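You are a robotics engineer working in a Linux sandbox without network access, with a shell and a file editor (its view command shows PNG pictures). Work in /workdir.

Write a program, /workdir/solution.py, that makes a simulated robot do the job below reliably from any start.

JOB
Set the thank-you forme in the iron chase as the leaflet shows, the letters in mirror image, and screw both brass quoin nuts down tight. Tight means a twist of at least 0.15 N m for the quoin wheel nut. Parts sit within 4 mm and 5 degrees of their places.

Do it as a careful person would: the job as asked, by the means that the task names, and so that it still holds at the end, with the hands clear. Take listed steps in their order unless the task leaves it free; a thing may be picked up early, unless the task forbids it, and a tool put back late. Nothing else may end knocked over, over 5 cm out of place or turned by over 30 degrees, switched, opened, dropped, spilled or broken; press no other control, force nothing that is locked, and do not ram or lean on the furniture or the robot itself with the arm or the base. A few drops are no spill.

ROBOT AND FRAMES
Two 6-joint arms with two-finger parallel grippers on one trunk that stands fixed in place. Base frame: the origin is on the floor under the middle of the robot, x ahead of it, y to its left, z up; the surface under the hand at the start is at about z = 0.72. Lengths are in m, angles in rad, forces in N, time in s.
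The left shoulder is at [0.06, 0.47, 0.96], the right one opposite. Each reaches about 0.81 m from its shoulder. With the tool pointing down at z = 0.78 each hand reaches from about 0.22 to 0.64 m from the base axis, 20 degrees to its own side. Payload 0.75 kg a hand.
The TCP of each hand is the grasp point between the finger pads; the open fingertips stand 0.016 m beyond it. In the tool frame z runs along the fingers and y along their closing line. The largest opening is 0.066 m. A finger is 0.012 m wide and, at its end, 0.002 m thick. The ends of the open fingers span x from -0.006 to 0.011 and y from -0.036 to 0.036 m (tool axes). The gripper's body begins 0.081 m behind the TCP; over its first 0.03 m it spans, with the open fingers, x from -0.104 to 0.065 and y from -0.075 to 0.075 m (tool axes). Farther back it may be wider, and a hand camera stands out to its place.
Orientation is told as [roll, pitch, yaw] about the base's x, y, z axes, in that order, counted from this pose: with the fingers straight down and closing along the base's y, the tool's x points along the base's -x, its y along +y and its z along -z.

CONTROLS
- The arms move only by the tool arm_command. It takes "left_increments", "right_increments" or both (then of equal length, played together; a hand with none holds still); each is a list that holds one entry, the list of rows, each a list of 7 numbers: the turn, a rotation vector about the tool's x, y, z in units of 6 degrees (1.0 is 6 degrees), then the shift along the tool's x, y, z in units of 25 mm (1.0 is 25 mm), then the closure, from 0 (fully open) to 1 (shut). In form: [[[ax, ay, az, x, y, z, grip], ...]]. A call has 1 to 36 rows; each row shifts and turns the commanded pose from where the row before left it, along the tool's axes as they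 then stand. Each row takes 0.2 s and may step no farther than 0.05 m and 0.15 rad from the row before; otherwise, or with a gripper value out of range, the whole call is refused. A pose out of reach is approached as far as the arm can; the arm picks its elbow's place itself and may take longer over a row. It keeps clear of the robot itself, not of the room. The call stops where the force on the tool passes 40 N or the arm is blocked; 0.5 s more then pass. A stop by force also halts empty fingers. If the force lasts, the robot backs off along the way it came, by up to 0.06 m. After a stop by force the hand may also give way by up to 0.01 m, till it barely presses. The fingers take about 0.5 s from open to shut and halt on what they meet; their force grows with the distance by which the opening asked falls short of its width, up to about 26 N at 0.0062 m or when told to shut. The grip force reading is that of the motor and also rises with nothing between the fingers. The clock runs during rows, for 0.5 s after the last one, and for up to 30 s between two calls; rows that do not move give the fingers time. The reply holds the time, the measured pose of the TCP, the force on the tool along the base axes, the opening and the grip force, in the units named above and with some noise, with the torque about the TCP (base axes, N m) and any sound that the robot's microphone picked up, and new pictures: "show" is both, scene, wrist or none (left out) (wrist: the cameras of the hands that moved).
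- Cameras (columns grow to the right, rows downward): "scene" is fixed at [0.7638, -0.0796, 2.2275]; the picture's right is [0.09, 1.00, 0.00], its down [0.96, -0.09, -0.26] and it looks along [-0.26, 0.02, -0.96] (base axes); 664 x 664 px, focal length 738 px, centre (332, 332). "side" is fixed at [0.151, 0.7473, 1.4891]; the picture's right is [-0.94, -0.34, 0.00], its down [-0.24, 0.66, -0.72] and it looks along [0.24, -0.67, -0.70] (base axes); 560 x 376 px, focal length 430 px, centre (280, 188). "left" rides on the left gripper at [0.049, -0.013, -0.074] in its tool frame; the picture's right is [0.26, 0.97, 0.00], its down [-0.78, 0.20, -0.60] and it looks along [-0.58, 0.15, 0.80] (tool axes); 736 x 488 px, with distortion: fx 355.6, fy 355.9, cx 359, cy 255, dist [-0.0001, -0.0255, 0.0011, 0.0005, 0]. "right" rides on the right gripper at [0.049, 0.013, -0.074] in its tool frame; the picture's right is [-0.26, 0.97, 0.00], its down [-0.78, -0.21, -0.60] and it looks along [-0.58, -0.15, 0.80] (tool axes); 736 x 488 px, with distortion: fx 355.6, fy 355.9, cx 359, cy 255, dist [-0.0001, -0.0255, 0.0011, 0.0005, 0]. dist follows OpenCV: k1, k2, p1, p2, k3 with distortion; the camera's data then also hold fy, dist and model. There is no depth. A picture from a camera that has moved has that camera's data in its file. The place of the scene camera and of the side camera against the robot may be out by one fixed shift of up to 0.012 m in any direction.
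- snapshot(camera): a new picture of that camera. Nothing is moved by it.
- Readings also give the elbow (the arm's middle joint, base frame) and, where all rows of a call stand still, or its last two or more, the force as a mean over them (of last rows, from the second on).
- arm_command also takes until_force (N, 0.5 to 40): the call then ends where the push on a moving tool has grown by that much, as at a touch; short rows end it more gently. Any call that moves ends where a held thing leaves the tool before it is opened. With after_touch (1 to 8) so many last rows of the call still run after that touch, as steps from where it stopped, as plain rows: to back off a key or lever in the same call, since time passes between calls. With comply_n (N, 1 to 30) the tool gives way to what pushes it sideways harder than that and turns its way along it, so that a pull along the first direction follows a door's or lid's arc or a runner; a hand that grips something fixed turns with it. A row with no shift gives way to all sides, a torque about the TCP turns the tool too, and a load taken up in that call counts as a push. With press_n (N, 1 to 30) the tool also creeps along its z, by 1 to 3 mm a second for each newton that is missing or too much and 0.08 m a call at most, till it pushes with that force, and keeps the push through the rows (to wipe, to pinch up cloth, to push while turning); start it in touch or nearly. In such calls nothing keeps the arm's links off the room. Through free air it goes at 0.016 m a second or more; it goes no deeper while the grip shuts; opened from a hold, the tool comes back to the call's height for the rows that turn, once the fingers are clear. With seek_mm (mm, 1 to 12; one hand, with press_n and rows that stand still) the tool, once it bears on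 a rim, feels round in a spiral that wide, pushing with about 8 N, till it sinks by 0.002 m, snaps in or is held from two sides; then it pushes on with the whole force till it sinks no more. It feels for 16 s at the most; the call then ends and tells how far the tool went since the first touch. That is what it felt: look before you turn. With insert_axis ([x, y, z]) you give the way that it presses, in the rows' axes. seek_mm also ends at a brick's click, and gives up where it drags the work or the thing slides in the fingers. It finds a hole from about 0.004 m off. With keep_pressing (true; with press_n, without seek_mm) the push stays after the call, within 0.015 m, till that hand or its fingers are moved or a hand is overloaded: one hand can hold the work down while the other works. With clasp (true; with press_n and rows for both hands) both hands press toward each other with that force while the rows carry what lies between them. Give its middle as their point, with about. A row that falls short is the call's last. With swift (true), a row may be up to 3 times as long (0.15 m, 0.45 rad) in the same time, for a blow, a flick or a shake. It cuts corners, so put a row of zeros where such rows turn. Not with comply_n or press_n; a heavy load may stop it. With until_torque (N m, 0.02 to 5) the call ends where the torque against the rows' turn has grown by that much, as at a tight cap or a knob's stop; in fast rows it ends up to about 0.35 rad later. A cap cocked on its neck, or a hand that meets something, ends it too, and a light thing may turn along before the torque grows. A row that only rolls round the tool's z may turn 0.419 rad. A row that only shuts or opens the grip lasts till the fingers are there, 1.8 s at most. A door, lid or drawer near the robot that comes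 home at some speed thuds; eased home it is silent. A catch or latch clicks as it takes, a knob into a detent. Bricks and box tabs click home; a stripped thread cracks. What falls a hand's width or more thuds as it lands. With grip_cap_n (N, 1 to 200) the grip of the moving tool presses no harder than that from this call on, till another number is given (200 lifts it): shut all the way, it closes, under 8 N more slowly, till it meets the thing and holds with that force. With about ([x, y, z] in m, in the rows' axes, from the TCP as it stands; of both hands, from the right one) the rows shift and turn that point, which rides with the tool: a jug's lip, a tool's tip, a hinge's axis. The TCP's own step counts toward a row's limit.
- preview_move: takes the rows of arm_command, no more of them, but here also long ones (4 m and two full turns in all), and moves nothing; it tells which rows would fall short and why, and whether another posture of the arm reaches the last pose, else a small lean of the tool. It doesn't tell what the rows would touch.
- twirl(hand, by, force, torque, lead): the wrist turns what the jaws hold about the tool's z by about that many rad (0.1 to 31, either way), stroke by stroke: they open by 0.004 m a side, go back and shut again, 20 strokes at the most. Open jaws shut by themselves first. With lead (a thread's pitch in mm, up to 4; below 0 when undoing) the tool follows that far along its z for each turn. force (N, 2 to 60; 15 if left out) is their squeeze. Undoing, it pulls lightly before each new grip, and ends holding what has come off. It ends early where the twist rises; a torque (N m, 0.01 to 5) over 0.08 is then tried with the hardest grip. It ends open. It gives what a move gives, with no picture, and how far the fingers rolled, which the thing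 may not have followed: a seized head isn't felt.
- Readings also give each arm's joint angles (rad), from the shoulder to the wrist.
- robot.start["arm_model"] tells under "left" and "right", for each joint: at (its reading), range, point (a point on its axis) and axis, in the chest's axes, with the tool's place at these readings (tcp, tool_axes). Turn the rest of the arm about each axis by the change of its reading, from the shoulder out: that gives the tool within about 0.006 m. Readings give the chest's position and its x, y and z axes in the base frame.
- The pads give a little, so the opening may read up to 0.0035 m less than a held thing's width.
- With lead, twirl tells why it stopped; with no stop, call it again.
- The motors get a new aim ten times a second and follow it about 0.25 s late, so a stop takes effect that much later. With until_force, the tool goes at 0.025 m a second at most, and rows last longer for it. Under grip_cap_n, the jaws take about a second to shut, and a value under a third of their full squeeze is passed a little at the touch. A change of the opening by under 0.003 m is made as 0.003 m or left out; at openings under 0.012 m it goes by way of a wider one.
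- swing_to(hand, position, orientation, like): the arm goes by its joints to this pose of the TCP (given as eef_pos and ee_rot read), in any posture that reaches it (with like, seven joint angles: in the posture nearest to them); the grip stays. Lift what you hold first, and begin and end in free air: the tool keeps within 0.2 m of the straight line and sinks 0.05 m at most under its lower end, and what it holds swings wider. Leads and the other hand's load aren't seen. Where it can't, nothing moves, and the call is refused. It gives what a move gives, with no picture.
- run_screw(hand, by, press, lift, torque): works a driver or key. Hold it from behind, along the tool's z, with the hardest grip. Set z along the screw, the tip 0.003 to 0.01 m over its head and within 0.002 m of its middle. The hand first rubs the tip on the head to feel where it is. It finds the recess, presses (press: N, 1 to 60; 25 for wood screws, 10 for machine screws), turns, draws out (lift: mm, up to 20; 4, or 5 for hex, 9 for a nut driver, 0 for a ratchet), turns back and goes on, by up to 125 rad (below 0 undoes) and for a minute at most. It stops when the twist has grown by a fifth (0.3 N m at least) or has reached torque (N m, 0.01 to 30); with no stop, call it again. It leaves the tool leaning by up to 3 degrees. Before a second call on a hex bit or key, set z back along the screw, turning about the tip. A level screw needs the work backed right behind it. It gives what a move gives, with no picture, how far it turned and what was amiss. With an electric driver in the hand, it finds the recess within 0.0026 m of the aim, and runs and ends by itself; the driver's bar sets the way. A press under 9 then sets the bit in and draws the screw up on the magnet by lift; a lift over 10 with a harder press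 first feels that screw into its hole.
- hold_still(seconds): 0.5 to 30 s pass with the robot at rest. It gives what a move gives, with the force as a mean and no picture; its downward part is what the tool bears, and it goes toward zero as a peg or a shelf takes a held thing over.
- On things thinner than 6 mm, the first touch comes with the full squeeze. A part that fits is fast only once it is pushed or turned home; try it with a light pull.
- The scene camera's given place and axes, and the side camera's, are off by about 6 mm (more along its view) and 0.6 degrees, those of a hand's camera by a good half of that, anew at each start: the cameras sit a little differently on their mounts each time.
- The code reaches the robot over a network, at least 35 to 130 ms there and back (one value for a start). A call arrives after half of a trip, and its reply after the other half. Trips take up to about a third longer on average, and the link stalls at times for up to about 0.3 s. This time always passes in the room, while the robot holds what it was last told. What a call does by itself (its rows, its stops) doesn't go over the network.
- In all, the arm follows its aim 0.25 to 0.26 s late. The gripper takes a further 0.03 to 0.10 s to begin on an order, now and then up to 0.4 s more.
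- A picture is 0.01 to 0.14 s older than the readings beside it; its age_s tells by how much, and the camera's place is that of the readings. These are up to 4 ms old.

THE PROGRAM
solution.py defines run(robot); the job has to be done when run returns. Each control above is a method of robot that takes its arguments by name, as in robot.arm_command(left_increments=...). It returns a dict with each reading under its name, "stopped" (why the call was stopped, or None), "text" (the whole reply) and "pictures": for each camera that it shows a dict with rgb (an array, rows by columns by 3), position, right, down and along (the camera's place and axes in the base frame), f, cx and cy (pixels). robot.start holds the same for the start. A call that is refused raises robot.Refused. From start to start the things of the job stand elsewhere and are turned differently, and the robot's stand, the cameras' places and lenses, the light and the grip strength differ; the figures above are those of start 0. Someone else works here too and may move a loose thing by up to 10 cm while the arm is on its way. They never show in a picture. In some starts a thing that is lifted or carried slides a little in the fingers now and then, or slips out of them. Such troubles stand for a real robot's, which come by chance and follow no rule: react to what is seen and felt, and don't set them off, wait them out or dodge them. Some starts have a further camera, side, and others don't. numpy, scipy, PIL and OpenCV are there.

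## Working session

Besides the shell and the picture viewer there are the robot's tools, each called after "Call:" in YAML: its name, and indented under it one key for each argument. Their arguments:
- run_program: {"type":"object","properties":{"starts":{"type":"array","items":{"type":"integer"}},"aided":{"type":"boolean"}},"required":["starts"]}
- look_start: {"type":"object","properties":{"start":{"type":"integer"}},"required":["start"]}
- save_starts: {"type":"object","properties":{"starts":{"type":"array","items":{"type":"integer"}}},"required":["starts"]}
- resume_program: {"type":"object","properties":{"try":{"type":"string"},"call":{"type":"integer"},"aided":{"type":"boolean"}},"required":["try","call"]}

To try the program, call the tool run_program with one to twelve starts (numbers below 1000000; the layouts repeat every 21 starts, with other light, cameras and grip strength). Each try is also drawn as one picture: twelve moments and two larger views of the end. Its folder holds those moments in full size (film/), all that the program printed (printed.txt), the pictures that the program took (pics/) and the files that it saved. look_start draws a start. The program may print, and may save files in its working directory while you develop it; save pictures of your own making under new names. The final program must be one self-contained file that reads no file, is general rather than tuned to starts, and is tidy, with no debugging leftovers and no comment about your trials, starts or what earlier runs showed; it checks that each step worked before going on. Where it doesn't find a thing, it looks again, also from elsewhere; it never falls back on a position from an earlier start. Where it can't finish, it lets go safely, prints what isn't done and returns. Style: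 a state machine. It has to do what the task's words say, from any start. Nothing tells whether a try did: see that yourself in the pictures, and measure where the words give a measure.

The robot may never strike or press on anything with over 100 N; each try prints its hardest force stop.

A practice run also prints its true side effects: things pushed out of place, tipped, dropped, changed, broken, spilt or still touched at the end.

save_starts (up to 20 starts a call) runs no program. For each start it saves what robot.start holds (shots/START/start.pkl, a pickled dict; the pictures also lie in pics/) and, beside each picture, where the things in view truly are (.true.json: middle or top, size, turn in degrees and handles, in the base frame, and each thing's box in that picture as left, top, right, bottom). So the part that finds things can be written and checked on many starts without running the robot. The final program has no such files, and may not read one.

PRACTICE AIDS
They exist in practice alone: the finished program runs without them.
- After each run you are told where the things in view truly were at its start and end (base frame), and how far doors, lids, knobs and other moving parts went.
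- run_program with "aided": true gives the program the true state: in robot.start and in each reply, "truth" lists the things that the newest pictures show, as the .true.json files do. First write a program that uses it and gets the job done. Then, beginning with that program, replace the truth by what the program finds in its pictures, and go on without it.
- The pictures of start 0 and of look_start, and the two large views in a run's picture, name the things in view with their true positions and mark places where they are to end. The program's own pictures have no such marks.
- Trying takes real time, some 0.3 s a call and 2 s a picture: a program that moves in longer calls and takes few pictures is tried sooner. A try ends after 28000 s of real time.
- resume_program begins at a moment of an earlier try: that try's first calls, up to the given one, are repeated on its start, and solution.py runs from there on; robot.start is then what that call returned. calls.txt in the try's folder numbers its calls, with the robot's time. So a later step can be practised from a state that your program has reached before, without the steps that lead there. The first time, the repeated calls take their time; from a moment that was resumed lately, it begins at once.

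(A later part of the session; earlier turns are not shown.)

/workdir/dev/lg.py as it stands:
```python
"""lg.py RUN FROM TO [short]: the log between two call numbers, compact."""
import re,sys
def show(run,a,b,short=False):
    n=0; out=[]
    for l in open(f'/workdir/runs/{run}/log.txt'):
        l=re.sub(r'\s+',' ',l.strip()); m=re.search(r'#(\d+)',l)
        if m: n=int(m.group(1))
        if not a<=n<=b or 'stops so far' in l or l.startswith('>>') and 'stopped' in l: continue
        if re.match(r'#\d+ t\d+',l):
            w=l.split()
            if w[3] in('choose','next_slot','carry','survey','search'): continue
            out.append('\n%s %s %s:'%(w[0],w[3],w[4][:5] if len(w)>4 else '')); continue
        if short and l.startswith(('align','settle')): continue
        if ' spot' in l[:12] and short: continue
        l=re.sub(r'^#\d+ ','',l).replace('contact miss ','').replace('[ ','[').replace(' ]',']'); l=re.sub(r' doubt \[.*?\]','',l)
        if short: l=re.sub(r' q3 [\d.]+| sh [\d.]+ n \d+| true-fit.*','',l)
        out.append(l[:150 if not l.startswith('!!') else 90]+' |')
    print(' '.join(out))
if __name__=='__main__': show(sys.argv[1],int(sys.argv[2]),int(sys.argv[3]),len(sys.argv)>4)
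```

```bash
cd /workdir/dev; echo "--16"; python lg.py 018_start16 75 175 | cut -c1-800; echo "--4"; grep -a "!!" ../runs/018_start4/log.txt | head -5; python lg.py 018_start4 875 925 s| cut -c1-600; echo "--17"; python lg.py 018_start17 405 425 | cut -c1-300 | head -8
```

```text
--16
spot hea:0.75 hea:0.70 U:0.70 nut:0.69 H:0.60 nut:0.60 T:0.59 | spot | spot | spot | spot E:0.56 O:0.54 | spot | spot nar:0.84 reg:0.56 | spot nar:0.96 nar:0.69 | spot reg:0.94 nar:0.66 | 
#102 inspect narro: spot nar:0.98 wid:0.85 | 
#105 grasp narro: plan right tilt 32 tip [-64.5 0. 5.] w 16 gap [4.8 36.] 539.1 37.0 726.0 3.8d | near narrow furniture sh 0.95 n 105 moved [1. -0.4 -0.5 -0. 0. -0.2] true-fit [-4. -2.3] z0.5 -0.6d | settle 3.1 -> 1.0 in 1 | [0.4 -0.9 -0.1] F [-5.2 -1.9 4.6] tq -0.05 op 28.1 q3 2.01 | settle 1.0 -> 1.0 in 0 | in hand sh 0.98 n 54 [1.5 0.1 -0.1 -0.1 -0.1 0.4] open 14.8 true-fit [-4.9 -2.5] z0.5 0.1d | in hand sh 0.87 n 48 [0. -0.1 -0.1 -0. 0.1 -0.1] open 14.8 true-fit [-5. -2.7] z1.8 0.1d | delivery gap [11.8 27.1] 532.1 46.0 726.0 3.8d | 
#117 set_down narro: in hand sh 1.00 n 55 [0.1 0. 0.1 -0.1 -0.2 -0.] open 14.8 true-fit [-3.1 -4.1] z0.4 0.0d | align [-0.6 -0.9 -0.2] | settle 1.5 -> 3.9 in 3 | [0.9 2.8 0.3] F [-10. -17.2 4.1] tq 0.01 op 14.8 q3 0.66 | 
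#125 nudge narro: align [-0.1 0.1 -0.1] | near narrow furniture sh 0.94 n 103 moved [-0.9 -0.6 -0.4 -0. -0. -0.3] true-fit [-1.2 -3.5] z0.4 -0.9d | push axis 1 gaps [12.5 29.1] left tilt 21 open 56 stroke 38.0 | settle 2.2 -> 2.2 in 0 | [3.6 -5.2 10.1] F [-3.6 3.1 8.5] tq 0.05 op 56.2 q3 0.66 | [4.3 -4.3 11.] F [9.4 -6.9 12.5] tq 0.08 op 56.2 q3 0.67 | 
#133 nudge narro: align [-0. 0.4 0.1] | near narrow furniture sh 0.00 n 0 moved [-6. -8.4 0. 0. -0. -0.] | align [0.1 -0.2 0.] | near narrow furniture sh 0.00 n 0 moved [-0. -1.2 0. 0. -0. -0.] | align [-0.5 0.1 -0.2] | near narrow furniture sh 0.00 n 0 moved [0. -0. 0. 0. -0. -0.] | align [-0.3 0.1 -0.1] | near narrow furniture sh 0.00 n 0 moved [0. -0. 0. 0. -0. -0.] | !! #145 nudge: the narrow furniture is not where it was | 
#145 recover narro: 
#148 inspect narro: spot nar:0.94 | 
#152 grasp narro: plan right tilt 32 tip [-64.5 0. 5.] w 16 gap [4.8 36.] 539.1 37.0 726.0 3.8d | near narrow furniture sh 0.90 n 99 moved [1.7 -0.2 -0.4 -0. 0. -0.1] true-fit [-4.5 -3.7] z0.4 -0.2d | settle 4.4 -> 0.8 in 1 | [3.9 -3. 5.5] F [-13.9 6.4 17.7] tq 0.08 op 27.8 q3 2.09 | [3.7 -2.8 7.2] F [-4.3 1.8 17.3] tq 0.24 op 27.8 q3 2.09 | !! #159 grasp: the fingers do not get down beside the part | 
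#159 recover narro: 
#162 review narro: align [0.3 0.4 -0.2] | 
#165 inspect narro: spot nar:0.84 | 
#168 grasp narro: plan right tilt 32 tip [-64.5 0. 5.] w 16 gap [4.8 36.] 539.1 37.0 726.0 3.8d | !! #169 grasp: stopped in row 23 (right hand): the force on the tool passed its limit at 5 | 
#169 recover narro: 
#172 inspect narro: spot nar:0.94 | 
#175 grasp narro: plan right tilt 32 tip [-64.5 0. 5.] w 16 gap [4.8 36.] 539.1 37.0 726.0 3.8d |
--4
!! #834 grasp: the quoin is not where it was
!! #876 grasp: the quoin is not where it was
!! #894 grasp: the quoin is not where it was
!! #909 grasp: the quoin is not where it was
!! #918 grasp: no way to take it
!! #876 grasp: the quoin is not where it was | 
#876 recover quoin: 
#882 inspect quoin: 
#885 grasp quoin: plan right tilt 38 tip [-3.1 0. 9.6] w 26 skew 17 34 staged 263.0 -240.0 720.0 90.0d | near quoin moved [0. 0. -0.1 -0. 0. -0.] | [2.4 0.9 3.6] F [-8.5 -3.6 4.7] tq -0.08 op 54.8 | [0.5 1. 1.5] F [-8.9 -3.3 6.2] tq 0.15 op 54.5 | !! #894 grasp: the quoin is not where it was | 
#894 recover quoin: 
#900 inspect quoin: 
#903 grasp quoin: plan right tilt 44 tip [-20.1 0. 10.] w 26 skew 17 34 staged 279.0 -200.0 720.0 135.0d | near quoin moved [-1.2 -0.4 -0.2 -0. 0. -0.1] | [0.6 0. 0.5] F [-12.7 -6.2 4.8] tq 0.08 op 54.8 | !! #909 grasp: the quoin is not where it was | 
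#909 recover quoin: 
#915 inspect quoin: 
#918 grasp quoin: !! #918 grasp: no way to take it | 
#918 recover quoin: 
#921 inspect quoin: 
#924 grasp quoin: !! #924 grasp: no way to take it | 
#924 recover quoin:
--17

#407 inspect T: spot T:0.82 E:0.49 | 
#410 grasp T: !! #410 grasp: no way to take it | 
#410 recover T: 
#413 inspect T: spot T:0.83 E:0.49 | 
#416 grasp T: !! #416 grasp: no way to take it | 
#416 recover T: 
#419 inspect T: spot T:0.84 E:0.49 | 
```

View /workdir/runs/018_start7/film.png

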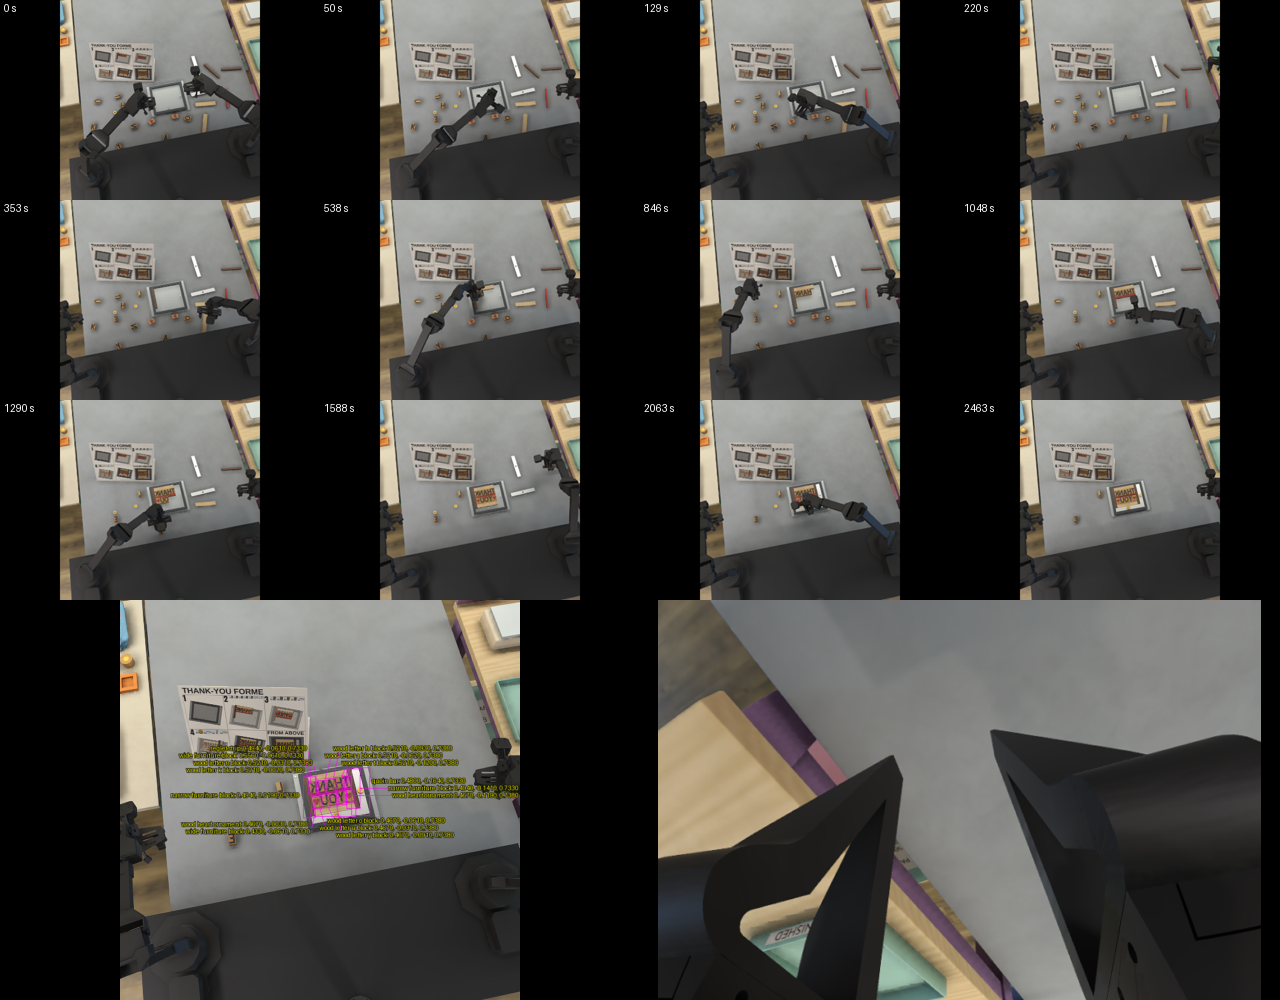

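```bash
cd /workdir; ls; wc -l src/*.py; ls runs | tail -30; ls dev
```

```text
dev
pics
runs
shots
solution.py
src
start0
tmp
   15 src/00_head.py
  102 src/10_geometry.py
   76 src/20_kinematics.py
  216 src/30_sight.py
  258 src/40_arm.py
  117 src/50_chase.py
  213 src/60_parts.py
   42 src/62_tracking.py
   26 src/65_leaflet.py
  113 src/70_room.py
   34 src/75_forme.py
  260 src/80_plans.py
   43 src/85_survey.py
  471 src/90_job.py
 1986 total
016_start10
016_start12
016_start19
016_start3
016_start5
016_start7
017_start0
017_start1
017_start10
017_start11
017_start12
017_start13
017_start19
017_start2
017_start4
017_start6
017_start8
017_start9
018_start0
018_start1
018_start12
018_start14
018_start15
018_start16
018_start17
018_start3
018_start4
018_start5
018_start7
018_start8
arm0.py
base0.py
build.py
common.py
core.py
e50.py
ed.py
exp1.py
fake.py
hook.py
kin.py
lg.py
mock.py
opt.py
opt_full.py
opt_short.py
replay.py
resume.py
sfm.py
t1.py
t10.py
t11.py
t12.py
t13.py
t14.py
t15.py
t16.py
t17.py
t18.py
t19.py
t2.py
t20.py
t21.py
t22.py
t23.py
t24.py
t25.py
t26.py
t27.py
t28.py
t29.py
t3.py
t30.py
t31.py
t32.py
t33.py
t34.py
t35.py
t36.py
t37.py
t4.py
t40.py
t41.py
t42.py
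t43.py
t44.py
t45.py
t46.py
t47.py
t48.py
t49.py
t5.py
t50.py
t51.py
t52.py
t53.py
t54.py
t55.py
t56.py
t57.py
t58.py
t59.py
t6.py
t60.py
t61.py
t62.py
t63.py
t7.py
t8.py
t9.py
viz.py
x1.py
x2.py
x3.py
```

```bash
cd /workdir; cat src/00_head.py src/10_geometry.py src/20_kinematics.py src/30_sight.py
```

```text
"""Sets the thank-you forme in the chase and screws both quoin nuts down.

Lengths are in mm, angles in rad, poses are 4 x 4 matrices in the base frame.
A part's frame lies in the middle of its underside, with x along its length.
The chase's frame lies in the middle of its bed, x away from the robot.
"""
import itertools
from contextlib import suppress
from dataclasses import dataclass, replace

import cv2
import numpy as np
from scipy import ndimage
from scipy.optimize import least_squares
from scipy.spatial.transform import Rotation
# ---------------------------------------------------------------- geometry

def turn(axis, angle):
    """Rotation about axis 0, 1 or 2; the angle may be an array."""
    angle = np.asarray(angle, float)
    out = np.tile(np.eye(4), angle.shape + (1, 1))
    i, j = (axis + 1) % 3, (axis + 2) % 3
    out[..., i, i] = out[..., j, j] = np.cos(angle)
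    out[..., j, i] = np.sin(angle)
    out[..., i, j] = -np.sin(angle)
    return out


def shift(x, y, z):
    """Translation; the lengths may be arrays."""
    offset = np.stack(np.broadcast_arrays(x, y, z), -1)
    out = np.tile(np.eye(4), offset.shape[:-1] + (1, 1))
    out[..., :3, 3] = offset
    return out


def level(x, y, z, yaw):
    return shift(x, y, z) @ turn(2, yaw)


def frame(rotation, position):
    out = np.eye(4)
    out[:3, :3], out[:3, 3] = rotation, position
    return out


def twist(vector):
    """Pose from a translation and a rotation vector."""
    return frame(Rotation.from_rotvec(vector[3:]).as_matrix(), vector[:3])


def untwist(pose):
    return np.r_[pose[:3, 3], Rotation.from_matrix(pose[:3, :3]).as_rotvec()]


def inverse(pose):
    return np.linalg.inv(pose)


def moved(pose, points):
    return points @ np.swapaxes(pose[..., :3, :3], -1, -2) + pose[..., None, :3, 3]


def origin(pose):
    return pose[..., :3, 3]


def heading(pose):
    return np.arctan2(-pose[..., 0, 1], pose[..., 1, 1])


def wrap(angle, period=2 * np.pi):
    return (angle + period / 2) % period - period / 2


def length(vectors):
    return np.sqrt(np.einsum("...i,...i", vectors, vectors))


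def grid(*axes):
    """All combinations of the axes' values, one array for each axis."""
    return [a.ravel() for a in np.meshgrid(*axes, indexing="ij")]


def span(reach, step):
    """Values from -reach to reach that include zero."""
    return np.arange(-round(reach / step), round(reach / step) + 1) * float(step)


@dataclass
class Box:
    """A box that stands on the origin of its pose."""
    pose: np.ndarray
    size: tuple

    def local(self, points):
        return moved(inverse(self.pose), points) - [0, 0, self.size[2] / 2]

    def distance(self, points):
        beyond = np.abs(self.local(points)) - np.array(self.size) / 2
        most = np.maximum(np.maximum(beyond[..., 0], beyond[..., 1]), beyond[..., 2])
        return length(np.maximum(beyond, 0)) + np.minimum(most, 0)

    def crossed(self, eye, points):
        """Where the lines from the eye to the points enter the box: 0 at the eye, 1 at the point."""
        start = self.local(eye[None])
        way = self.local(points) - start + 1e-9
        half = np.sign(way) * self.size / 2
        enter, leave = ((-half - start) / way).max(-1), ((half - start) / way).min(-1)
        return np.where((enter < leave) & (leave > 0), enter, np.inf)

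    def surface(self, step):
        """Points on the box's edges."""
        ticks = [np.linspace(-s / 2, s / 2, int(s / step) + 2) for s in self.size]
        points = np.stack(grid(*ticks), -1)
        on_faces = np.isclose(np.abs(points), np.array(self.size) / 2).sum(1)
        return moved(self.pose, points[on_faces >= 2] + [0, 0, self.size[2] / 2])
# -------------------------------------------------------------- kinematics

SHOULDERS = {"left": np.array([60.0, 470.0, 960.0]), "right": np.array([60.0, -470.0, 960.0])}
UPPER_ARM = (59.55, 300.0)
FOREARM = 300.0
HAND = 199.7
JOINT_LOW = np.array([-3.054, -1.815, 0.38, -3.054, 0.2, -3.054])
JOINT_HIGH = np.array([3.054, 1.2217, 3.106, 3.054, 2.199, 3.054])
DOWN = turn(1, np.pi)
FULL_OPENING = 66.0
TIP = np.array([3.2, 0.0, 16.25])


def forward(side, joints):
    """Pose of the tool for the joint angles."""
    q = np.moveaxis(np.asarray(joints), -1, 0)
    return (shift(*SHOULDERS[side]) @ turn(2, q[0]) @ turn(1, q[1]) @ shift(UPPER_ARM[0], 0, UPPER_ARM[1])
            @ turn(1, q[2] - np.pi / 2) @ shift(FOREARM, 0, 0) @ turn(0, q[3]) @ turn(1, q[4])
            @ turn(0, q[5]) @ shift(HAND, 0, 0) @ turn(1, np.pi / 2))


def wrist_of(side, pose):
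    return origin(pose) - HAND * pose[..., :3, 2] - SHOULDERS[side]


def backward(side, pose):
    """Joint angles for a tool pose, elbow up; out of reach, the elbow comes out straight."""
    wrist = wrist_of(side, pose)
    upper, crook, far = np.hypot(*UPPER_ARM), np.arctan2(*UPPER_ARM), length(wrist)
    waist = np.arctan2(wrist[..., 1], wrist[..., 0])
    shoulder = (np.arccos(wrist[..., 2] / far) - crook
                - np.arccos(np.clip((upper ** 2 + far ** 2 - FOREARM ** 2) / (2 * upper * far), -1, 1)))
    elbow = np.pi + crook - np.arccos(np.clip((upper ** 2 + FOREARM ** 2 - far ** 2) / (2 * upper * FOREARM), -1, 1))
    rest = turn(1, np.pi / 2 - shoulder - elbow) @ turn(2, -waist) @ pose @ turn(1, -np.pi / 2)
    return np.stack([waist, shoulder, elbow, np.arctan2(rest[..., 1, 0], -rest[..., 2, 0]),
                     np.arccos(np.clip(rest[..., 0, 0], -1, 1)), np.arctan2(rest[..., 0, 1], rest[..., 0, 2])], -1)


def slack_of(joints):
    """How far the joints stay from their limits."""
    return np.minimum(joints - JOINT_LOW, JOINT_HIGH - joints).min(-1)


def hand_pose(x, y, z, yaw, lean=0.0, roll=0.0):
    """Tool pose with the fingertips at a point, pointing down but for a lean towards yaw and a roll about it."""
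    return level(x, y, z, yaw) @ turn(1, -np.asarray(lean)) @ turn(0, roll) @ DOWN @ shift(*-TIP)


def tip_of(pose):
    return origin(pose @ shift(*TIP))


def raised(pose, height):
    return shift(0, 0, height) @ pose


def sweep(side, start, end, steps, bulge=0.0):
    """Poses from start to end with the wrist on an arc about the shoulder and the hand turning about the vertical."""
    keys = []
    for pose in (start, end):
        wrist = wrist_of(side, pose)
        waist = np.arctan2(wrist[1], wrist[0])
        roll, pitch, yaw = Rotation.from_matrix((pose @ DOWN)[:3, :3]).as_euler("xyz")
        keys.append(np.array([waist, length(wrist[:2]), tip_of(pose)[2], wrap(yaw - waist), pitch, roll]))
    waist, radius, height, yaw, pitch, roll = (keys[0] + np.outer(steps, keys[1] - keys[0])).T
    x, y, _ = SHOULDERS[side]
    radius += bulge * np.sin(np.pi * steps)
    poses = (level(x + radius * np.cos(waist), y + radius * np.sin(waist), 0, waist + yaw)
             @ turn(1, pitch) @ turn(0, roll) @ DOWN @ shift(0, 0, HAND))
    return raised(poses, height - tip_of(poses)[:, 2])


def straight(start, end, steps):
    """Poses from start to end with the tool on a straight line."""
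    change = untwist(inverse(start) @ end)
    return np.array([start @ twist(change * step) for step in steps])
# ------------------------------------------------------------------- sight

BRIGHT = np.array([1.0, 1.0, 1.0]) / 3
YELLOW = np.array([0.0, 1.0, -1.0])
RED = np.array([1.0, -1.25, 0.25])
GREEN = np.array([0.0, 1.3, -0.5])


@dataclass
class Outline:
    """Points on edges; across each edge, going outward, the colour rises along contrast."""
    points: np.ndarray
    along: np.ndarray
    outward: np.ndarray
    contrast: np.ndarray
    either_way: np.ndarray

    def __getitem__(self, keep):
        return Outline(*(field[keep] for field in vars(self).values()))

    def __add__(self, other):
        return Outline(*(np.concatenate(pair) for pair in zip(vars(self).values(), vars(other).values())))

    def placed(self, pose):
        rotation = pose[:3, :3].T
        return Outline(moved(pose, self.points), self.along @ rotation, self.outward @ rotation,
                       self.contrast, self.either_way)

    def faces(self, eye):
        return ((eye - self.points) * self.outward).sum(1) > 0

    def silhouette(self, eye, depth):
        """The outline of a prism with this top rim: its foot where the wall is in view."""
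        return Outline(self.points - np.outer(self.faces(eye), [0, 0, depth]), self.along, self.outward,
                       self.contrast, self.either_way)


def rim(corners, z, step, contrast, either_way=False):
    """Outline of a level polygon, counter-clockwise about its inside."""
    corners = np.c_[corners, np.full(len(corners), z)]
    corners = corners[length(corners - np.roll(corners, 1, 0)) > 0]
    points, along = [], []
    for start, end in zip(corners, np.roll(corners, -1, 0)):
        count = max(1, round(length(end - start) / step))
        points.append(start + np.outer((np.arange(count) + 0.5) / count, end - start))
        along.append(np.tile((end - start) / length(end - start), (count, 1)))
    points, along = np.concatenate(points), np.concatenate(along)
    return Outline(points, along, np.cross(along, [0, 0, 1]), np.tile(contrast, (len(points), 1)),
                   np.full(len(points), either_way))


def rectangle(long, wide):
    return np.array([[1, 1], [-1, 1], [-1, -1], [1, -1]]) * [long / 2, wide / 2]


def circle(diameter, count):
    angles = np.arange(count) * 2 * np.pi / count
    return np.c_[np.cos(angles), np.sin(angles)] * diameter / 2 / np.cos(np.pi / count)


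class View:
    """A picture and the pose of its camera (right, down, along)."""

    def __init__(self, picture, pose=None):
        axes = np.array([picture["right"], picture["down"], picture["along"]]).T
        self.pose = frame(axes, np.array(picture["position"]) * 1000) if pose is None else pose
        self.rgb = cv2.GaussianBlur(picture["rgb"].astype(np.float32), (0, 0), 0.7)
        self.focal = np.array([picture["f"], picture.get("fy", picture["f"])])
        self.centre = np.array([picture["cx"], picture["cy"]])
        self.distortion = picture.get("dist", np.zeros(5))
        self.free = np.zeros(self.rgb.shape[:2], np.uint8)
        self.free[3:-3, 3:-3] = 1

    @property
    def eye(self):
        return origin(self.pose)

    def project(self, points):
        local = (points - self.eye) @ self.pose[:3, :3]
        x, y = (local[..., i] / np.maximum(local[..., 2], 1.0) for i in (0, 1))
        k1, k2, p1, p2, k3 = self.distortion
        r2 = np.minimum(x * x + y * y, 2.0)
        gain = 1 + r2 * (k1 + r2 * (k2 + r2 * k3))
        bent = [x * gain + 2 * p1 * x * y + p2 * (r2 + 2 * x * x), y * gain + p1 * (r2 + 2 * y * y) + 2 * p2 * x * y]
        return np.clip(np.stack(bent, -1) * self.focal + self.centre, -9000, 9000)

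    def rays(self, pixels):
        """Unit vectors through these pixels, in the camera's own frame."""
        plain = ((pixels - self.centre) / self.focal).reshape(-1, 1, 2)
        plain = cv2.undistortPoints(plain.astype(float), np.eye(3), np.array(self.distortion, float)).reshape(-1, 2)
        rays = np.c_[plain, np.ones(len(plain))]
        return (rays / length(rays)[:, None]).reshape(pixels.shape[:-1] + (3,))

    def on_level(self, pixels, z):
        """The points at height z that show at these pixels."""
        rays = self.rays(pixels) @ self.pose[:3, :3].T
        return self.eye + rays * ((z - self.eye[2]) / np.minimum(rays[..., 2], -1e-3))[..., None]

    def segments(self):
        """The ends of the long straight edges in the picture."""
        grey = np.clip(20 * np.sqrt(self.rgb @ BRIGHT), 0, 255).astype(np.uint8)
        lines = cv2.createLineSegmentDetector().detect(grey)[0]
        ends = np.zeros((0, 2, 2)) if lines is None else lines.reshape(-1, 2, 2).astype(float)
        return ends[(length(ends[:, 0] - ends[:, 1]) > 30) & (self.sample(self.free, ends.mean(1)) > 0)]

    def hide(self, points, margin):
        """Blinds the view to the hull of these points."""
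        hull = cv2.convexHull(np.round(self.project(points)).astype(np.int32))
        cv2.fillConvexPoly(self.free, hull, 0)
        cv2.polylines(self.free, [hull], True, 0, 2 * margin + 1)

    @staticmethod
    def sample(image, pixels):
        flat = pixels.reshape(-1, 2).astype(np.float32)
        rows = np.resize(flat, (len(flat) // 1024 + 1, 1024, 2))
        values = cv2.remap(image, rows, None, cv2.INTER_LINEAR).reshape((-1,) + image.shape[2:])
        return values[:len(flat)].reshape(pixels.shape[:-1] + image.shape[2:])

    def colours(self, points):
        return self.sample(self.rgb, self.project(points))

    def sees(self, points, blockers=()):
        seen = self.sample(self.free, self.project(points)) > 0
        for box in blockers:
            seen &= box.crossed(self.eye, points) > 0.985
        return seen

    def normals(self, outline):
        """Where an outline lies in the picture, with its direction and its outward normal there."""
        pixels = self.project(outline.points)
        along = self.project(outline.points + 0.1 * outline.along) - pixels
        along /= length(along)[:, None] + 1e-12
        normal = along[:, ::-1] * [1, -1]
        outward = self.project(outline.points + 0.1 * outline.outward) - pixels
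        return pixels, along, normal * np.sign((outward * normal).sum(1))[:, None]

    def edges(self, outline, reach):
        """For each point the strongest edge within reach (px): its pixel, its normal and whether it is clear."""
        pixels, along, normal = self.normals(outline)
        across = np.arange(-reach - 1, reach + 2)
        strips = (pixels[:, None, None] + across[:, None, None] * normal[:, None, None]
                  + np.arange(-2, 3)[:, None] * along[:, None, None])
        profile = (self.sample(self.rgb, strips).mean(2) * outline.contrast[:, None]).sum(2)
        slope = profile[:, 2:] - profile[:, :-2]
        slope = np.where(outline.either_way[:, None], np.abs(slope), slope)
        slope *= self.sample(self.free, strips[:, 1:-1, 2])
        before, middle, after = slope[:, :-2], slope[:, 1:-1], slope[:, 2:]
        peaks = np.where((middle >= before) & (middle > after), middle, 0)
        best = (np.sqrt(np.maximum(peaks, 0)) * (1 - 0.5 * (across[2:-2] / reach) ** 2)).argmax(1)
        before, middle, after, peak = (a[np.arange(len(best)), best] for a in (before, middle, after, peaks))
        offset = across[2:-2][best] + np.clip(0.5 * (after - before) / (2 * middle - before - after + 1e-6), -1, 1)
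        return pixels + offset[:, None] * normal, normal, peak > 2.5


@dataclass
class Fit:
    """Share tells how much of the outline lies on edges; least_share how much lies near edges in its worse direction."""
    values: np.ndarray
    doubt: np.ndarray
    matched: int
    share: float
    least_share: float
    pose: np.ndarray


def visible_outline(view, shape, pose, blockers=()):
    outline = shape(moved(inverse(pose), view.eye[None])[0])
    return outline[view.sees(moved(pose, outline.points), blockers)]


def fit(views, shape, poses_of, spread, reaches, start=None, blockers=()):
    """Finds the values for which the shape, at poses_of(values) in the views, lies on their edges.

    The values are taken to lie about spread from zero. Edges are sought within each of the reaches (px) in turn.
    """
    spread = np.maximum(spread, 1e-6)
    values = np.zeros(len(spread)) if start is None else start
    prior = np.diag(1 / spread ** 2)

    def misses(trial):
        return np.concatenate([((view.project(moved(pose, points)) - pixels) * normal).sum(1)
                               for pose, (view, points, pixels, normal) in zip(poses_of(trial), matches)])

    for reach in reaches:
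        matches, facings, clears = [], [], []
        for view, pose in zip(views, poses_of(values)):
            outline = visible_outline(view, shape, pose, blockers)
            pixels, normal, clear = view.edges(outline.placed(pose), reach)
            matches.append((view, outline.points[clear], pixels[clear], normal[clear]))
            facings.append(outline.outward[:, :2] ** 2)
            clears.append(clear)
        errors = misses(values)
        slopes = np.array([(misses(values + nudge) - errors) / nudge.sum() for nudge in np.diag(spread / 1000)]).T
        for scale in (reach, reach / 1.5, reach / 2, reach / 3):
            weighted = slopes.T / (1 + (errors / scale) ** 2) ** 2
            information = weighted @ slopes + prior
            step = -np.linalg.solve(information, weighted @ errors + prior @ values)
            values, errors = values + step, errors + slopes @ step
    clears, facings = np.concatenate(clears), np.concatenate(facings)
    matched = int((np.abs(errors) < reaches[-1] / 3).sum())
    return Fit(values, np.sqrt(np.diag(np.linalg.inv(information))), matched, matched / max(len(clears), 1),
               ((clears @ facings + 0.5) / (facings.sum(0) + 1)).min(), poses_of(values)[0])


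def fit_pose(views, shape, guess, spread, reaches=(8, 5, 3, 3), blockers=()):
    """Fits a pose that lies within about spread of the guess, along and about the guess's own axes."""
    return fit(views, shape, lambda values: [guess @ twist(values)] * len(views), np.array(spread, float), reaches,
               blockers=blockers)


def edge_scores(view, outline, poses, aside):
    """How well an outline meets edges in the view at each of the poses, by the colours so far to its sides."""
    outside, inside = (view.project(moved(poses, outline.points + way * outline.outward)) for way in (aside, -aside))
    rise = ((view.sample(view.rgb, outside) - view.sample(view.rgb, inside)) * outline.contrast).sum(-1)
    rise = np.where(outline.either_way, np.abs(rise), rise)
    return (np.tanh(rise / 20) * view.sample(view.free, outside) * view.sample(view.free, inside)).mean(-1)
```

```bash
cd /workdir; cat src/40_arm.py src/70_room.py
```

```text
# -------------------------------------------------------------------- arms

CAMERA_MOUNTS = {"left": twist([49.22, -12.87, -73.51, -0.5439, -0.4184, 1.2644]),
                 "right": twist([49.21, 12.86, -74.18, -0.4482, -0.5825, 1.7592])}
# By how much each joint trails its aim: a fixed part, and a part for each unit of weight on it.
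JOINT_SAG = np.array([[0.0, -5.4, 0.0, 0.0, 0.0, 0.0], [0.0, 6.3, 8.0, 26.0, 26.0, 0.0]]) / 1000
JOINT_FRICTION = np.array([[2.2, 1.1, 2.0, 2.5, 3.5, 2.8], [0.0, 5.7, 6.0, 0.0, 0.0, 0.0]]) / 1000
ROW_TURN, ROW_SHIFT, ROWS_PER_CALL = np.radians(6), 25.0, 36
JOINT_MARGIN = 0.035
HOVER = 40.0


def finger_section(back):
    """A finger's cross section this far behind its end: x from and to, y from and to beyond half the opening."""
    return -1.7 - 0.36 * back, 8.1 + 0.2 * back, 0.0, 2.3 + 0.43 * back


def both_fingers(points, opening):
    points = np.asarray(points) + [0, opening / 2, 0]
    return [points, points * [1, -1, 1]]


def finger_outline(opening):
    """The edges of both fingers that a hand's camera sees against the table."""
    lines = [((6.6, 0, 16.25), (-0.2, 0, 16.25), (0, -1, 1), 5), ((-2.7, 0.28, 13.44), (-22.9, 5.85, -42.8), (0, -1, 0), 14),
             ((8.5, 3.18, 14.07), (16.1, 19.44, -23.6), (0, 1, 1), 12)]
    points = np.concatenate([np.linspace(start, end, count) for start, end, _, count in lines])
    along = np.concatenate([np.tile(np.subtract(end, start), (count, 1)) for start, end, _, count in lines])
    outward = np.concatenate([np.tile(way, (count, 1)) for _, _, way, count in lines])
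    return Outline(np.concatenate(both_fingers(points, opening)), np.concatenate(both_fingers(along, 0)) / 10,
                   np.concatenate(both_fingers(outward, 0)), np.tile(BRIGHT, (2 * len(points), 1)),
                   np.zeros(2 * len(points), bool))


def finger_hulls(opening):
    taper = [(8.1, 0, 16.3), (-1.7, 0, 16.3), (8.1, 2.3, 16.3), (-1.7, 2.3, 16.3), (-30.4, 7.9, -64), (-30.4, 30, -64),
             (24.3, 7.9, -64), (21.1, 30, -48)]
    knuckle = [(24 * np.cos(a), y, 24 * np.sin(a) - 62) for a in np.linspace(0, 2, 8) for y in (6, 27)]
    return both_fingers(taper, opening) + both_fingers(knuckle, opening)


def finger_points(opening, backs=(0, 2, 4, 6.5, 9, 12, 15, 18, 22, 27, 35, 45)):
    """Points on both fingers, in the tool's frame."""
    points = []
    for back in backs:
        x0, x1, y0, y1 = finger_section(back)
        points += [(x, y, TIP[2] - back) for x in np.linspace(x0, x1, 4) for y in (y0, y1)]
        points += [(x, y1 / 2, TIP[2] - back) for x in (x0, x1)]
    return np.concatenate(both_fingers(points, opening))


BODY_POINTS = np.concatenate([Box(shift(0, 0, -111), (76, 150, 30)).surface(30),
                              Box(shift(-66, 0, -121), (84, 56, 40)).surface(30),
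                              Box(shift(49, 0, -100), (44, 70, 32)).surface(35),
                              Box(shift(0, 0, -60), (60, 120, 22)).surface(30),
                              Box(shift(0, 0, -220), (90, 90, 100)).surface(50)])


def eased(start, end, speed):
    """Steps from 0 to 1 for a move between two poses at about speed mm a row, slow at both ends."""
    change = untwist(inverse(start) @ end)
    count = int(max(length(change[:3]) / speed, length(change[3:]) / 0.11)) + 2
    steps = np.arange(1, count + 1) / count
    return steps - 0.5 * np.sin(2 * np.pi * steps) / (2 * np.pi)


def weight_on(joints):
    """How hard the arm's own weight bears on each joint."""
    def height(q):
        elbow = (UPPER_ARM[1] * np.cos(q[..., 1]) - UPPER_ARM[0] * np.sin(q[..., 1])) / FOREARM
        return 2 * elbow + np.cos(q[..., 1] + q[..., 2]) + 0.3 * forward("left", q)[..., 2, 2]

    return (height(joints[..., None, :] + 1e-4 * np.eye(6)) - height(joints)[..., None]) / 1e-4


class Setback(Exception):
    """A step did not work out."""


class Arm:
    """One arm. Its poses are true ones: the readings, corrected by what its camera has shown.

    The errors hold in every posture; the drift is what is left of them just where the arm is.
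    """

    def __init__(self, robot, side):
        self.robot, self.side = robot, side
        self.errors, self.drift = np.zeros(8), np.eye(4)
        self.mount = CAMERA_MOUNTS[side]
        self.trim = np.zeros((2, 6))
        self.read(robot.start)
        self.aim, self.asked_opening = self.reading, self.opening
        self.blank = None
        self.load, self.in_hand = None, None
        self.parked = False

    def read(self, reply):
        self.reply = reply
        rotation = Rotation.from_euler("xyz", reply[self.side + "_ee_rot"]).as_matrix() @ DOWN[:3, :3]
        self.reading = frame(rotation, np.array(reply[self.side + "_eef_pos"]) * 1000)
        self.joints = backward(self.side, self.reading)
        self.opening = reply[self.side + "_grip_width"] * 1000
        self.torque = -np.dot(reply[self.side + "_ft_torque"], self.reading[:3, 2])

    @property
    def pose(self):
        return self.drift @ forward(self.side, self.joints + self.errors[:6])

    def joints_for(self, poses):
        return backward(self.side, inverse(self.drift) @ poses) - self.errors[:6]

    def camera(self, joints, errors):
        """The camera's pose for errors in the six joints and in its own tilt about the fingertips."""
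        tilt = shift(*TIP) @ turn(0, errors[..., 6]) @ turn(1, errors[..., 7]) @ shift(*-TIP)
        return forward(self.side, joints + errors[..., :6]) @ tilt @ self.mount

    def slack(self, poses):
        return slack_of(self.joints_for(poses))

    def strain(self, poses, margin=JOINT_MARGIN):
        """What it costs to work in these poses: more where the arm is stretched and unsteady, endless out of reach."""
        joints = self.joints_for(poses)
        able = slack_of(joints) > margin
        able[able] = self.slack(raised(poses[able], HOVER)) > margin
        return np.where(able, 12 * np.maximum(0, 0.9 - joints[..., 2]) ** 2, np.inf)

    def lead(self, joints, ways):
        """How far the aims must lie beyond these joint angles, for joints that go up (1), down (-1) or stay (0)."""
        weight = weight_on(joints)
        return (JOINT_SAG[0] + JOINT_SAG[1] * weight + ways * (JOINT_FRICTION[0] + JOINT_FRICTION[1] * np.abs(weight))
                + self.trim.mean(0) + ways * (self.trim[1] - self.trim[0]) / 2)

    def anchor(self):
        """Makes the pose that the rows count from a known one."""
        aim = forward(self.side, self.joints + self.lead(self.joints, 0))
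        with suppress(self.robot.Refused):
            self.read(self.robot.swing_to(hand=self.side, position=(origin(aim) / 1000).tolist(),
                                          orientation=Rotation.from_matrix((aim @ DOWN)[:3, :3]).as_euler("xyz").tolist(),
                                          like=list(self.reply[self.side + "_joint angles"])))
            self.aim = aim

    def send(self, aims, **options):
        """Plays joint aims, one row each, with more rows wherever a step would be too long."""
        rows, last = [], backward(self.side, self.aim)
        for aim in np.clip(aims, JOINT_LOW + 0.002, JOINT_HIGH - 0.002):
            way = forward(self.side, np.linspace(last, aim, 5))
            steps = 4 * np.array([untwist(step) for step in inverse(way[:-1]) @ way[1:]])
            count = int(max(length(steps[:, :3]).max() / 45, length(steps[:, 3:]).max() / 0.14)) + 1
            for pose in forward(self.side, np.linspace(last, aim, count + 1)[1:]):
                step = untwist(inverse(self.aim) @ pose)
                rows.append([*(step[3:] / ROW_TURN).tolist(), *(step[:3] / ROW_SHIFT).tolist(),
                             float(np.clip(1 - self.asked_opening / FULL_OPENING, 0, 1))])
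                self.aim = pose
            last = aim
        for first in range(0, len(rows), ROWS_PER_CALL):
            self.read(self.robot.arm_command(**{self.side + "_increments": [rows[first:first + ROWS_PER_CALL]]}, **options))
            if self.reply["stopped"]:
                self.aim = self.reading
                raise Setback(self.reply["stopped"])

    def stay(self, rows=1, **options):
        self.send(np.tile(backward(self.side, self.aim), (rows, 1)), **options)

    def follow(self, poses, free=True, rest=0, **options):
        """Runs along the poses, each joint's aim leading by its friction. Moves through free air trim that lead."""
        path = np.vstack([self.joints, self.joints_for(poses)])
        pace = np.diff(path, axis=0) * min(len(poses), 8)
        ways = np.sign(pace) * (np.abs(pace) > 0.0012)
        aims = np.vstack([path[0] + self.lead(path[0], ways[0]), path[1:] + self.lead(path[1:], ways)])
        self.send(np.vstack([aims] + [aims[-1]] * rest), **options)
        if free:
            left = np.clip(path[-1] - self.joints, -0.006, 0.006)
            self.trim = np.clip(self.trim + 0.3 * left * [ways[-1] < 0, ways[-1] > 0], -0.012, 0.012)

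    def glide(self, end, speed=10, **options):
        self.follow(straight(self.pose, end, eased(self.pose, end, speed)), **options)

    def miss(self, target):
        """How far the fingertips are from a pose, with its turn counted at 100 mm."""
        return max(length(tip_of(self.pose) - tip_of(target)), 100 * length(untwist(inverse(self.pose) @ target)[3:]))

    def settle(self, target, within, tries=3):
        for _ in range(tries):
            if self.miss(target) > within:
                self.follow(target[None])

    def height_over(self, target):
        return tip_of(self.pose)[2] - tip_of(target)[2]

    def descend(self, target, within=3.0):
        """Goes down to a pose, with a second push if need be, and says whether it got there."""
        self.glide(target, 4, free=False)
        if self.height_over(target) > 2:
            self.follow(raised(target, -1.5)[None], free=False)
        return self.height_over(target) < within

    def peck(self, target, rise, tries=4):
        """Comes down to a pose, rising and aiming anew for as long as something is in the way."""
        aim = target
        for attempt in range(tries):
            if attempt:
                self.glide(raised(aim, rise), 5)
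                self.settle(raised(aim, rise), 1.5, 2)
            self.glide(aim, 4, free=False)
            miss = tip_of(self.pose) - tip_of(target)
            if miss[2] < 3.5:
                return True
            aim = shift(*-0.5 * miss[:2], 0) @ aim
        return False

    def held_down(self):
        """Whether what the fingers hold stays where it is under a light pull."""
        start = self.pose
        self.glide(raised(start, 7), free=False)
        held = self.height_over(start) < 3.5
        if held:
            self.glide(start, free=False)
        return held

    def wring(self, poses, piece, torque):
        """Turns along the poses, a piece at a time, and counts the pieces that end against so much twist."""
        firm = 0
        for first in range(1, len(poses), piece):
            self.follow(poses[first:first + piece], free=False)
            firm += self.torque > torque
            if firm == 3 or length(tip_of(self.pose) - tip_of(poses[first:first + piece][-1])) > 4:
                break
        return firm

    def grip(self, opening):
        self.asked_opening = opening
        self.stay(3)

    def picture(self):
        self.stay(show="wrist")
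        return self.reply["pictures"][self.side]

    def view_of(self, picture):
        view = View(picture, self.drift @ self.camera(self.joints, self.errors))
        view.arm, view.joints = self, self.joints
        for hull in finger_hulls(self.opening):
            view.hide(moved(self.pose, hull), 4)
        return view

    def look(self):
        return self.view_of(self.picture())

    def find_mount(self, picture):
        """Finds the camera's place on the hand from a picture of the open fingers."""
        nominal = CAMERA_MOUNTS[self.side]
        outline = finger_outline(self.opening).placed(inverse(nominal))
        found = fit_pose([View(picture, np.eye(4))], lambda eye: outline, np.eye(4),
                         [3, 3, 3, 0.003, 0.003, 0.003], (40, 30, 20, 12, 8, 5, 3, 3))
        if found.share > 0.75:
            self.mount = nominal @ inverse(found.pose)
        self.blank = self.view_of(picture)
        self.blank.pose = self.mount
        return found.share > 0.75
# ------------------------------------------------- the room and ways through it

TABLE_TOP = Box(shift(500, 0, TABLE - 50), (2000, 2000, 50))
STAND = [Box(shift(-23, 0, 764), (400, 1400, 74))] + [Box(shift(x, y, 830), (150, 150, 190))
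                                                    for x, y, _ in SHOULDERS.values()]


def clearance(points, boxes, most=40.0):
    """The least distance of each set of points (last but one axis) from the boxes, up to most."""
    least = np.full(points.shape[:-2], float(most))
    middles = np.einsum("...ij->...j", points) / points.shape[-2]
    radii = length(points - middles[..., None, :]).max(-1)
    for box in boxes:
        near = box.distance(middles.reshape(-1, 3)).reshape(radii.shape) - radii < least
        if near.any():
            least[near] = np.minimum(least[near], box.distance(points[near]).min(-1))
    return least


class Room:
    """What is known to stand on the table."""

    def __init__(self):
        self.chase = None
        self.leaflet = leaflet_box(shift(560, 0, TABLE), 1600)
        self.loose = []
        self.placed = {}
        self.taken = []

    def walls(self):
        thick = (OUTSIDE[0] - INSIDE[0]) / 2
        x, y = (np.array(INSIDE) + thick) / 2
        return ([Box(self.chase @ shift(side * x, 0, 0), (thick, OUTSIDE[1], WALL)) for side in (1, -1)]
                + [Box(self.chase @ shift(0, side * y, 0), (OUTSIDE[0], thick, WALL)) for side in (1, -1)])

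    def studs(self):
        return [Box(self.chase @ shift(*stud, 0), STUD) for stud in STUDS]

    def bed(self):
        return Box(raised(self.chase, TABLE - BED), (*PLATE, BED - TABLE))

    def boxes(self, *left_out):
        return [thing.box for thing in self.loose + list(self.placed.values()) if thing not in left_out]

    def obstacles(self, *left_out):
        return STAND + [self.leaflet] + ([] if self.chase is None else self.walls() + self.studs()) + self.boxes(*left_out)

    def forget(self, thing):
        self.loose = [other for other in self.loose if other is not thing]
        self.placed = {slot: other for slot, other in self.placed.items() if other is not thing}

    def spot(self, view):
        """Brings the loose things up to date with a view; gives its spotter and what it found."""
        spotter = Spotter(view, self.obstacles(*self.loose), self.bed())
        found = [new for new in spotter.things() if not any(
            old.kind is not new.kind and old.score > new.score + 0.1 and old.overlaps(new) for old in self.loose)]
        self.loose = found + [old for old in self.loose
                              if not any(old.overlaps(new) for new in found) and not spotter.misses(old)]
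        return spotter, found

    def route(self, arm, end):
        """The lowest clear way to a pose: up, across and down."""
        points = np.concatenate([finger_points(max(arm.opening, arm.asked_opening), (0, 15, 35)), BODY_POINTS])
        if arm.load:
            points = np.concatenate([points, Box(arm.in_hand, arm.load.kind.size).surface(12)])
        boxes = self.obstacles(arm.load) + [TABLE_TOP]
        start, best = arm.pose, None
        heights = tip_of(start)[2], tip_of(end)[2]
        detours = sorted(itertools.product(range(0, 260, 12), (0, -50, 50, -120)), key=lambda way: way[0] + abs(way[1]) / 3)
        for rise, bulge in detours:
            first, last = (raised(pose, max(0, min(heights) + rise - z)) for pose, z in zip((start, end), heights))
            across = sweep(arm.side, first, last, np.linspace(0, 1, 40), bulge)
            if arm.slack(across)[1:-1].min() < min(0.01, arm.slack(start)):
                continue
            wanted = np.minimum(10, 3 + 0.25 * np.minimum(*(length(origin(across - pose)) for pose in (start, end))))
            spare = (clearance(moved(across, points), boxes, 12) - wanted).min()
            if best is None or spare > best[0] + 0.5:
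                best = spare, first, last, bulge
            if spare >= 0:
                break
        if best is None:
            raise Setback("no way to the pose")
        _, first, last, bulge = best
        legs = [sweep(arm.side, first, last, eased(first, last, 22 if arm.load else 30), bulge)]
        if origin(first - start)[2] > 1:
            legs.insert(0, straight(start, first, eased(start, first, 20)))
        if origin(last - end)[2] > 1:
            legs.append(straight(last, end, eased(last, end, 20)))
        return np.concatenate(legs)

    def viewpoint(self, arm, sights, distance, facing=None, slant=0.0):
        """A pose from which the arm's camera has these points in clear view, from about that slant.

        Facing tells how far the hand is turned from pointing away from its shoulder; left out, it turns little.
        """
        target = sights.mean(0)
        away = np.arctan2(*(target - SHOULDERS[arm.side])[1::-1])
        turns = span(2.4, 0.3) if facing is None else facing + span(0.25, 0.25)
        yaw, lean, roll, far = grid(away + turns, span(0.9, 0.1), span(0.6, 0.15), [1.0, 1.2, 1.5])
        poses = hand_pose(0, 0, 0, yaw, lean, roll)
        camera = poses @ arm.mount
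        ray = camera[:, :3, :3] @ [0, -0.34, 0.94]
        poses[:, :3, 3] += target - ray * (distance * far)[:, None] - origin(camera)
        cost = (np.arccos(-ray[:, 2]) - slant) ** 2 + 0.3 * roll ** 2 + 0.5 * (far - 1)
        cost += 0.02 * wrap(yaw - heading(arm.pose)) ** 2 * (facing is None)
        poses, cost = (values[arm.slack(poses) > 0.08] for values in (poses, cost))
        cost += 1 - arm.blank.sees(moved(inverse(poses), sights)).mean(1)
        points = np.concatenate([finger_points(FULL_OPENING, (0, 35)), BODY_POINTS])
        for pose in poses[np.argsort(cost)[:300]]:
            placed = moved(pose, points)
            if placed[:, 2].min() > TABLE + 45 and clearance(placed[None], self.obstacles())[0] > 18:
                return pose
        return None
```

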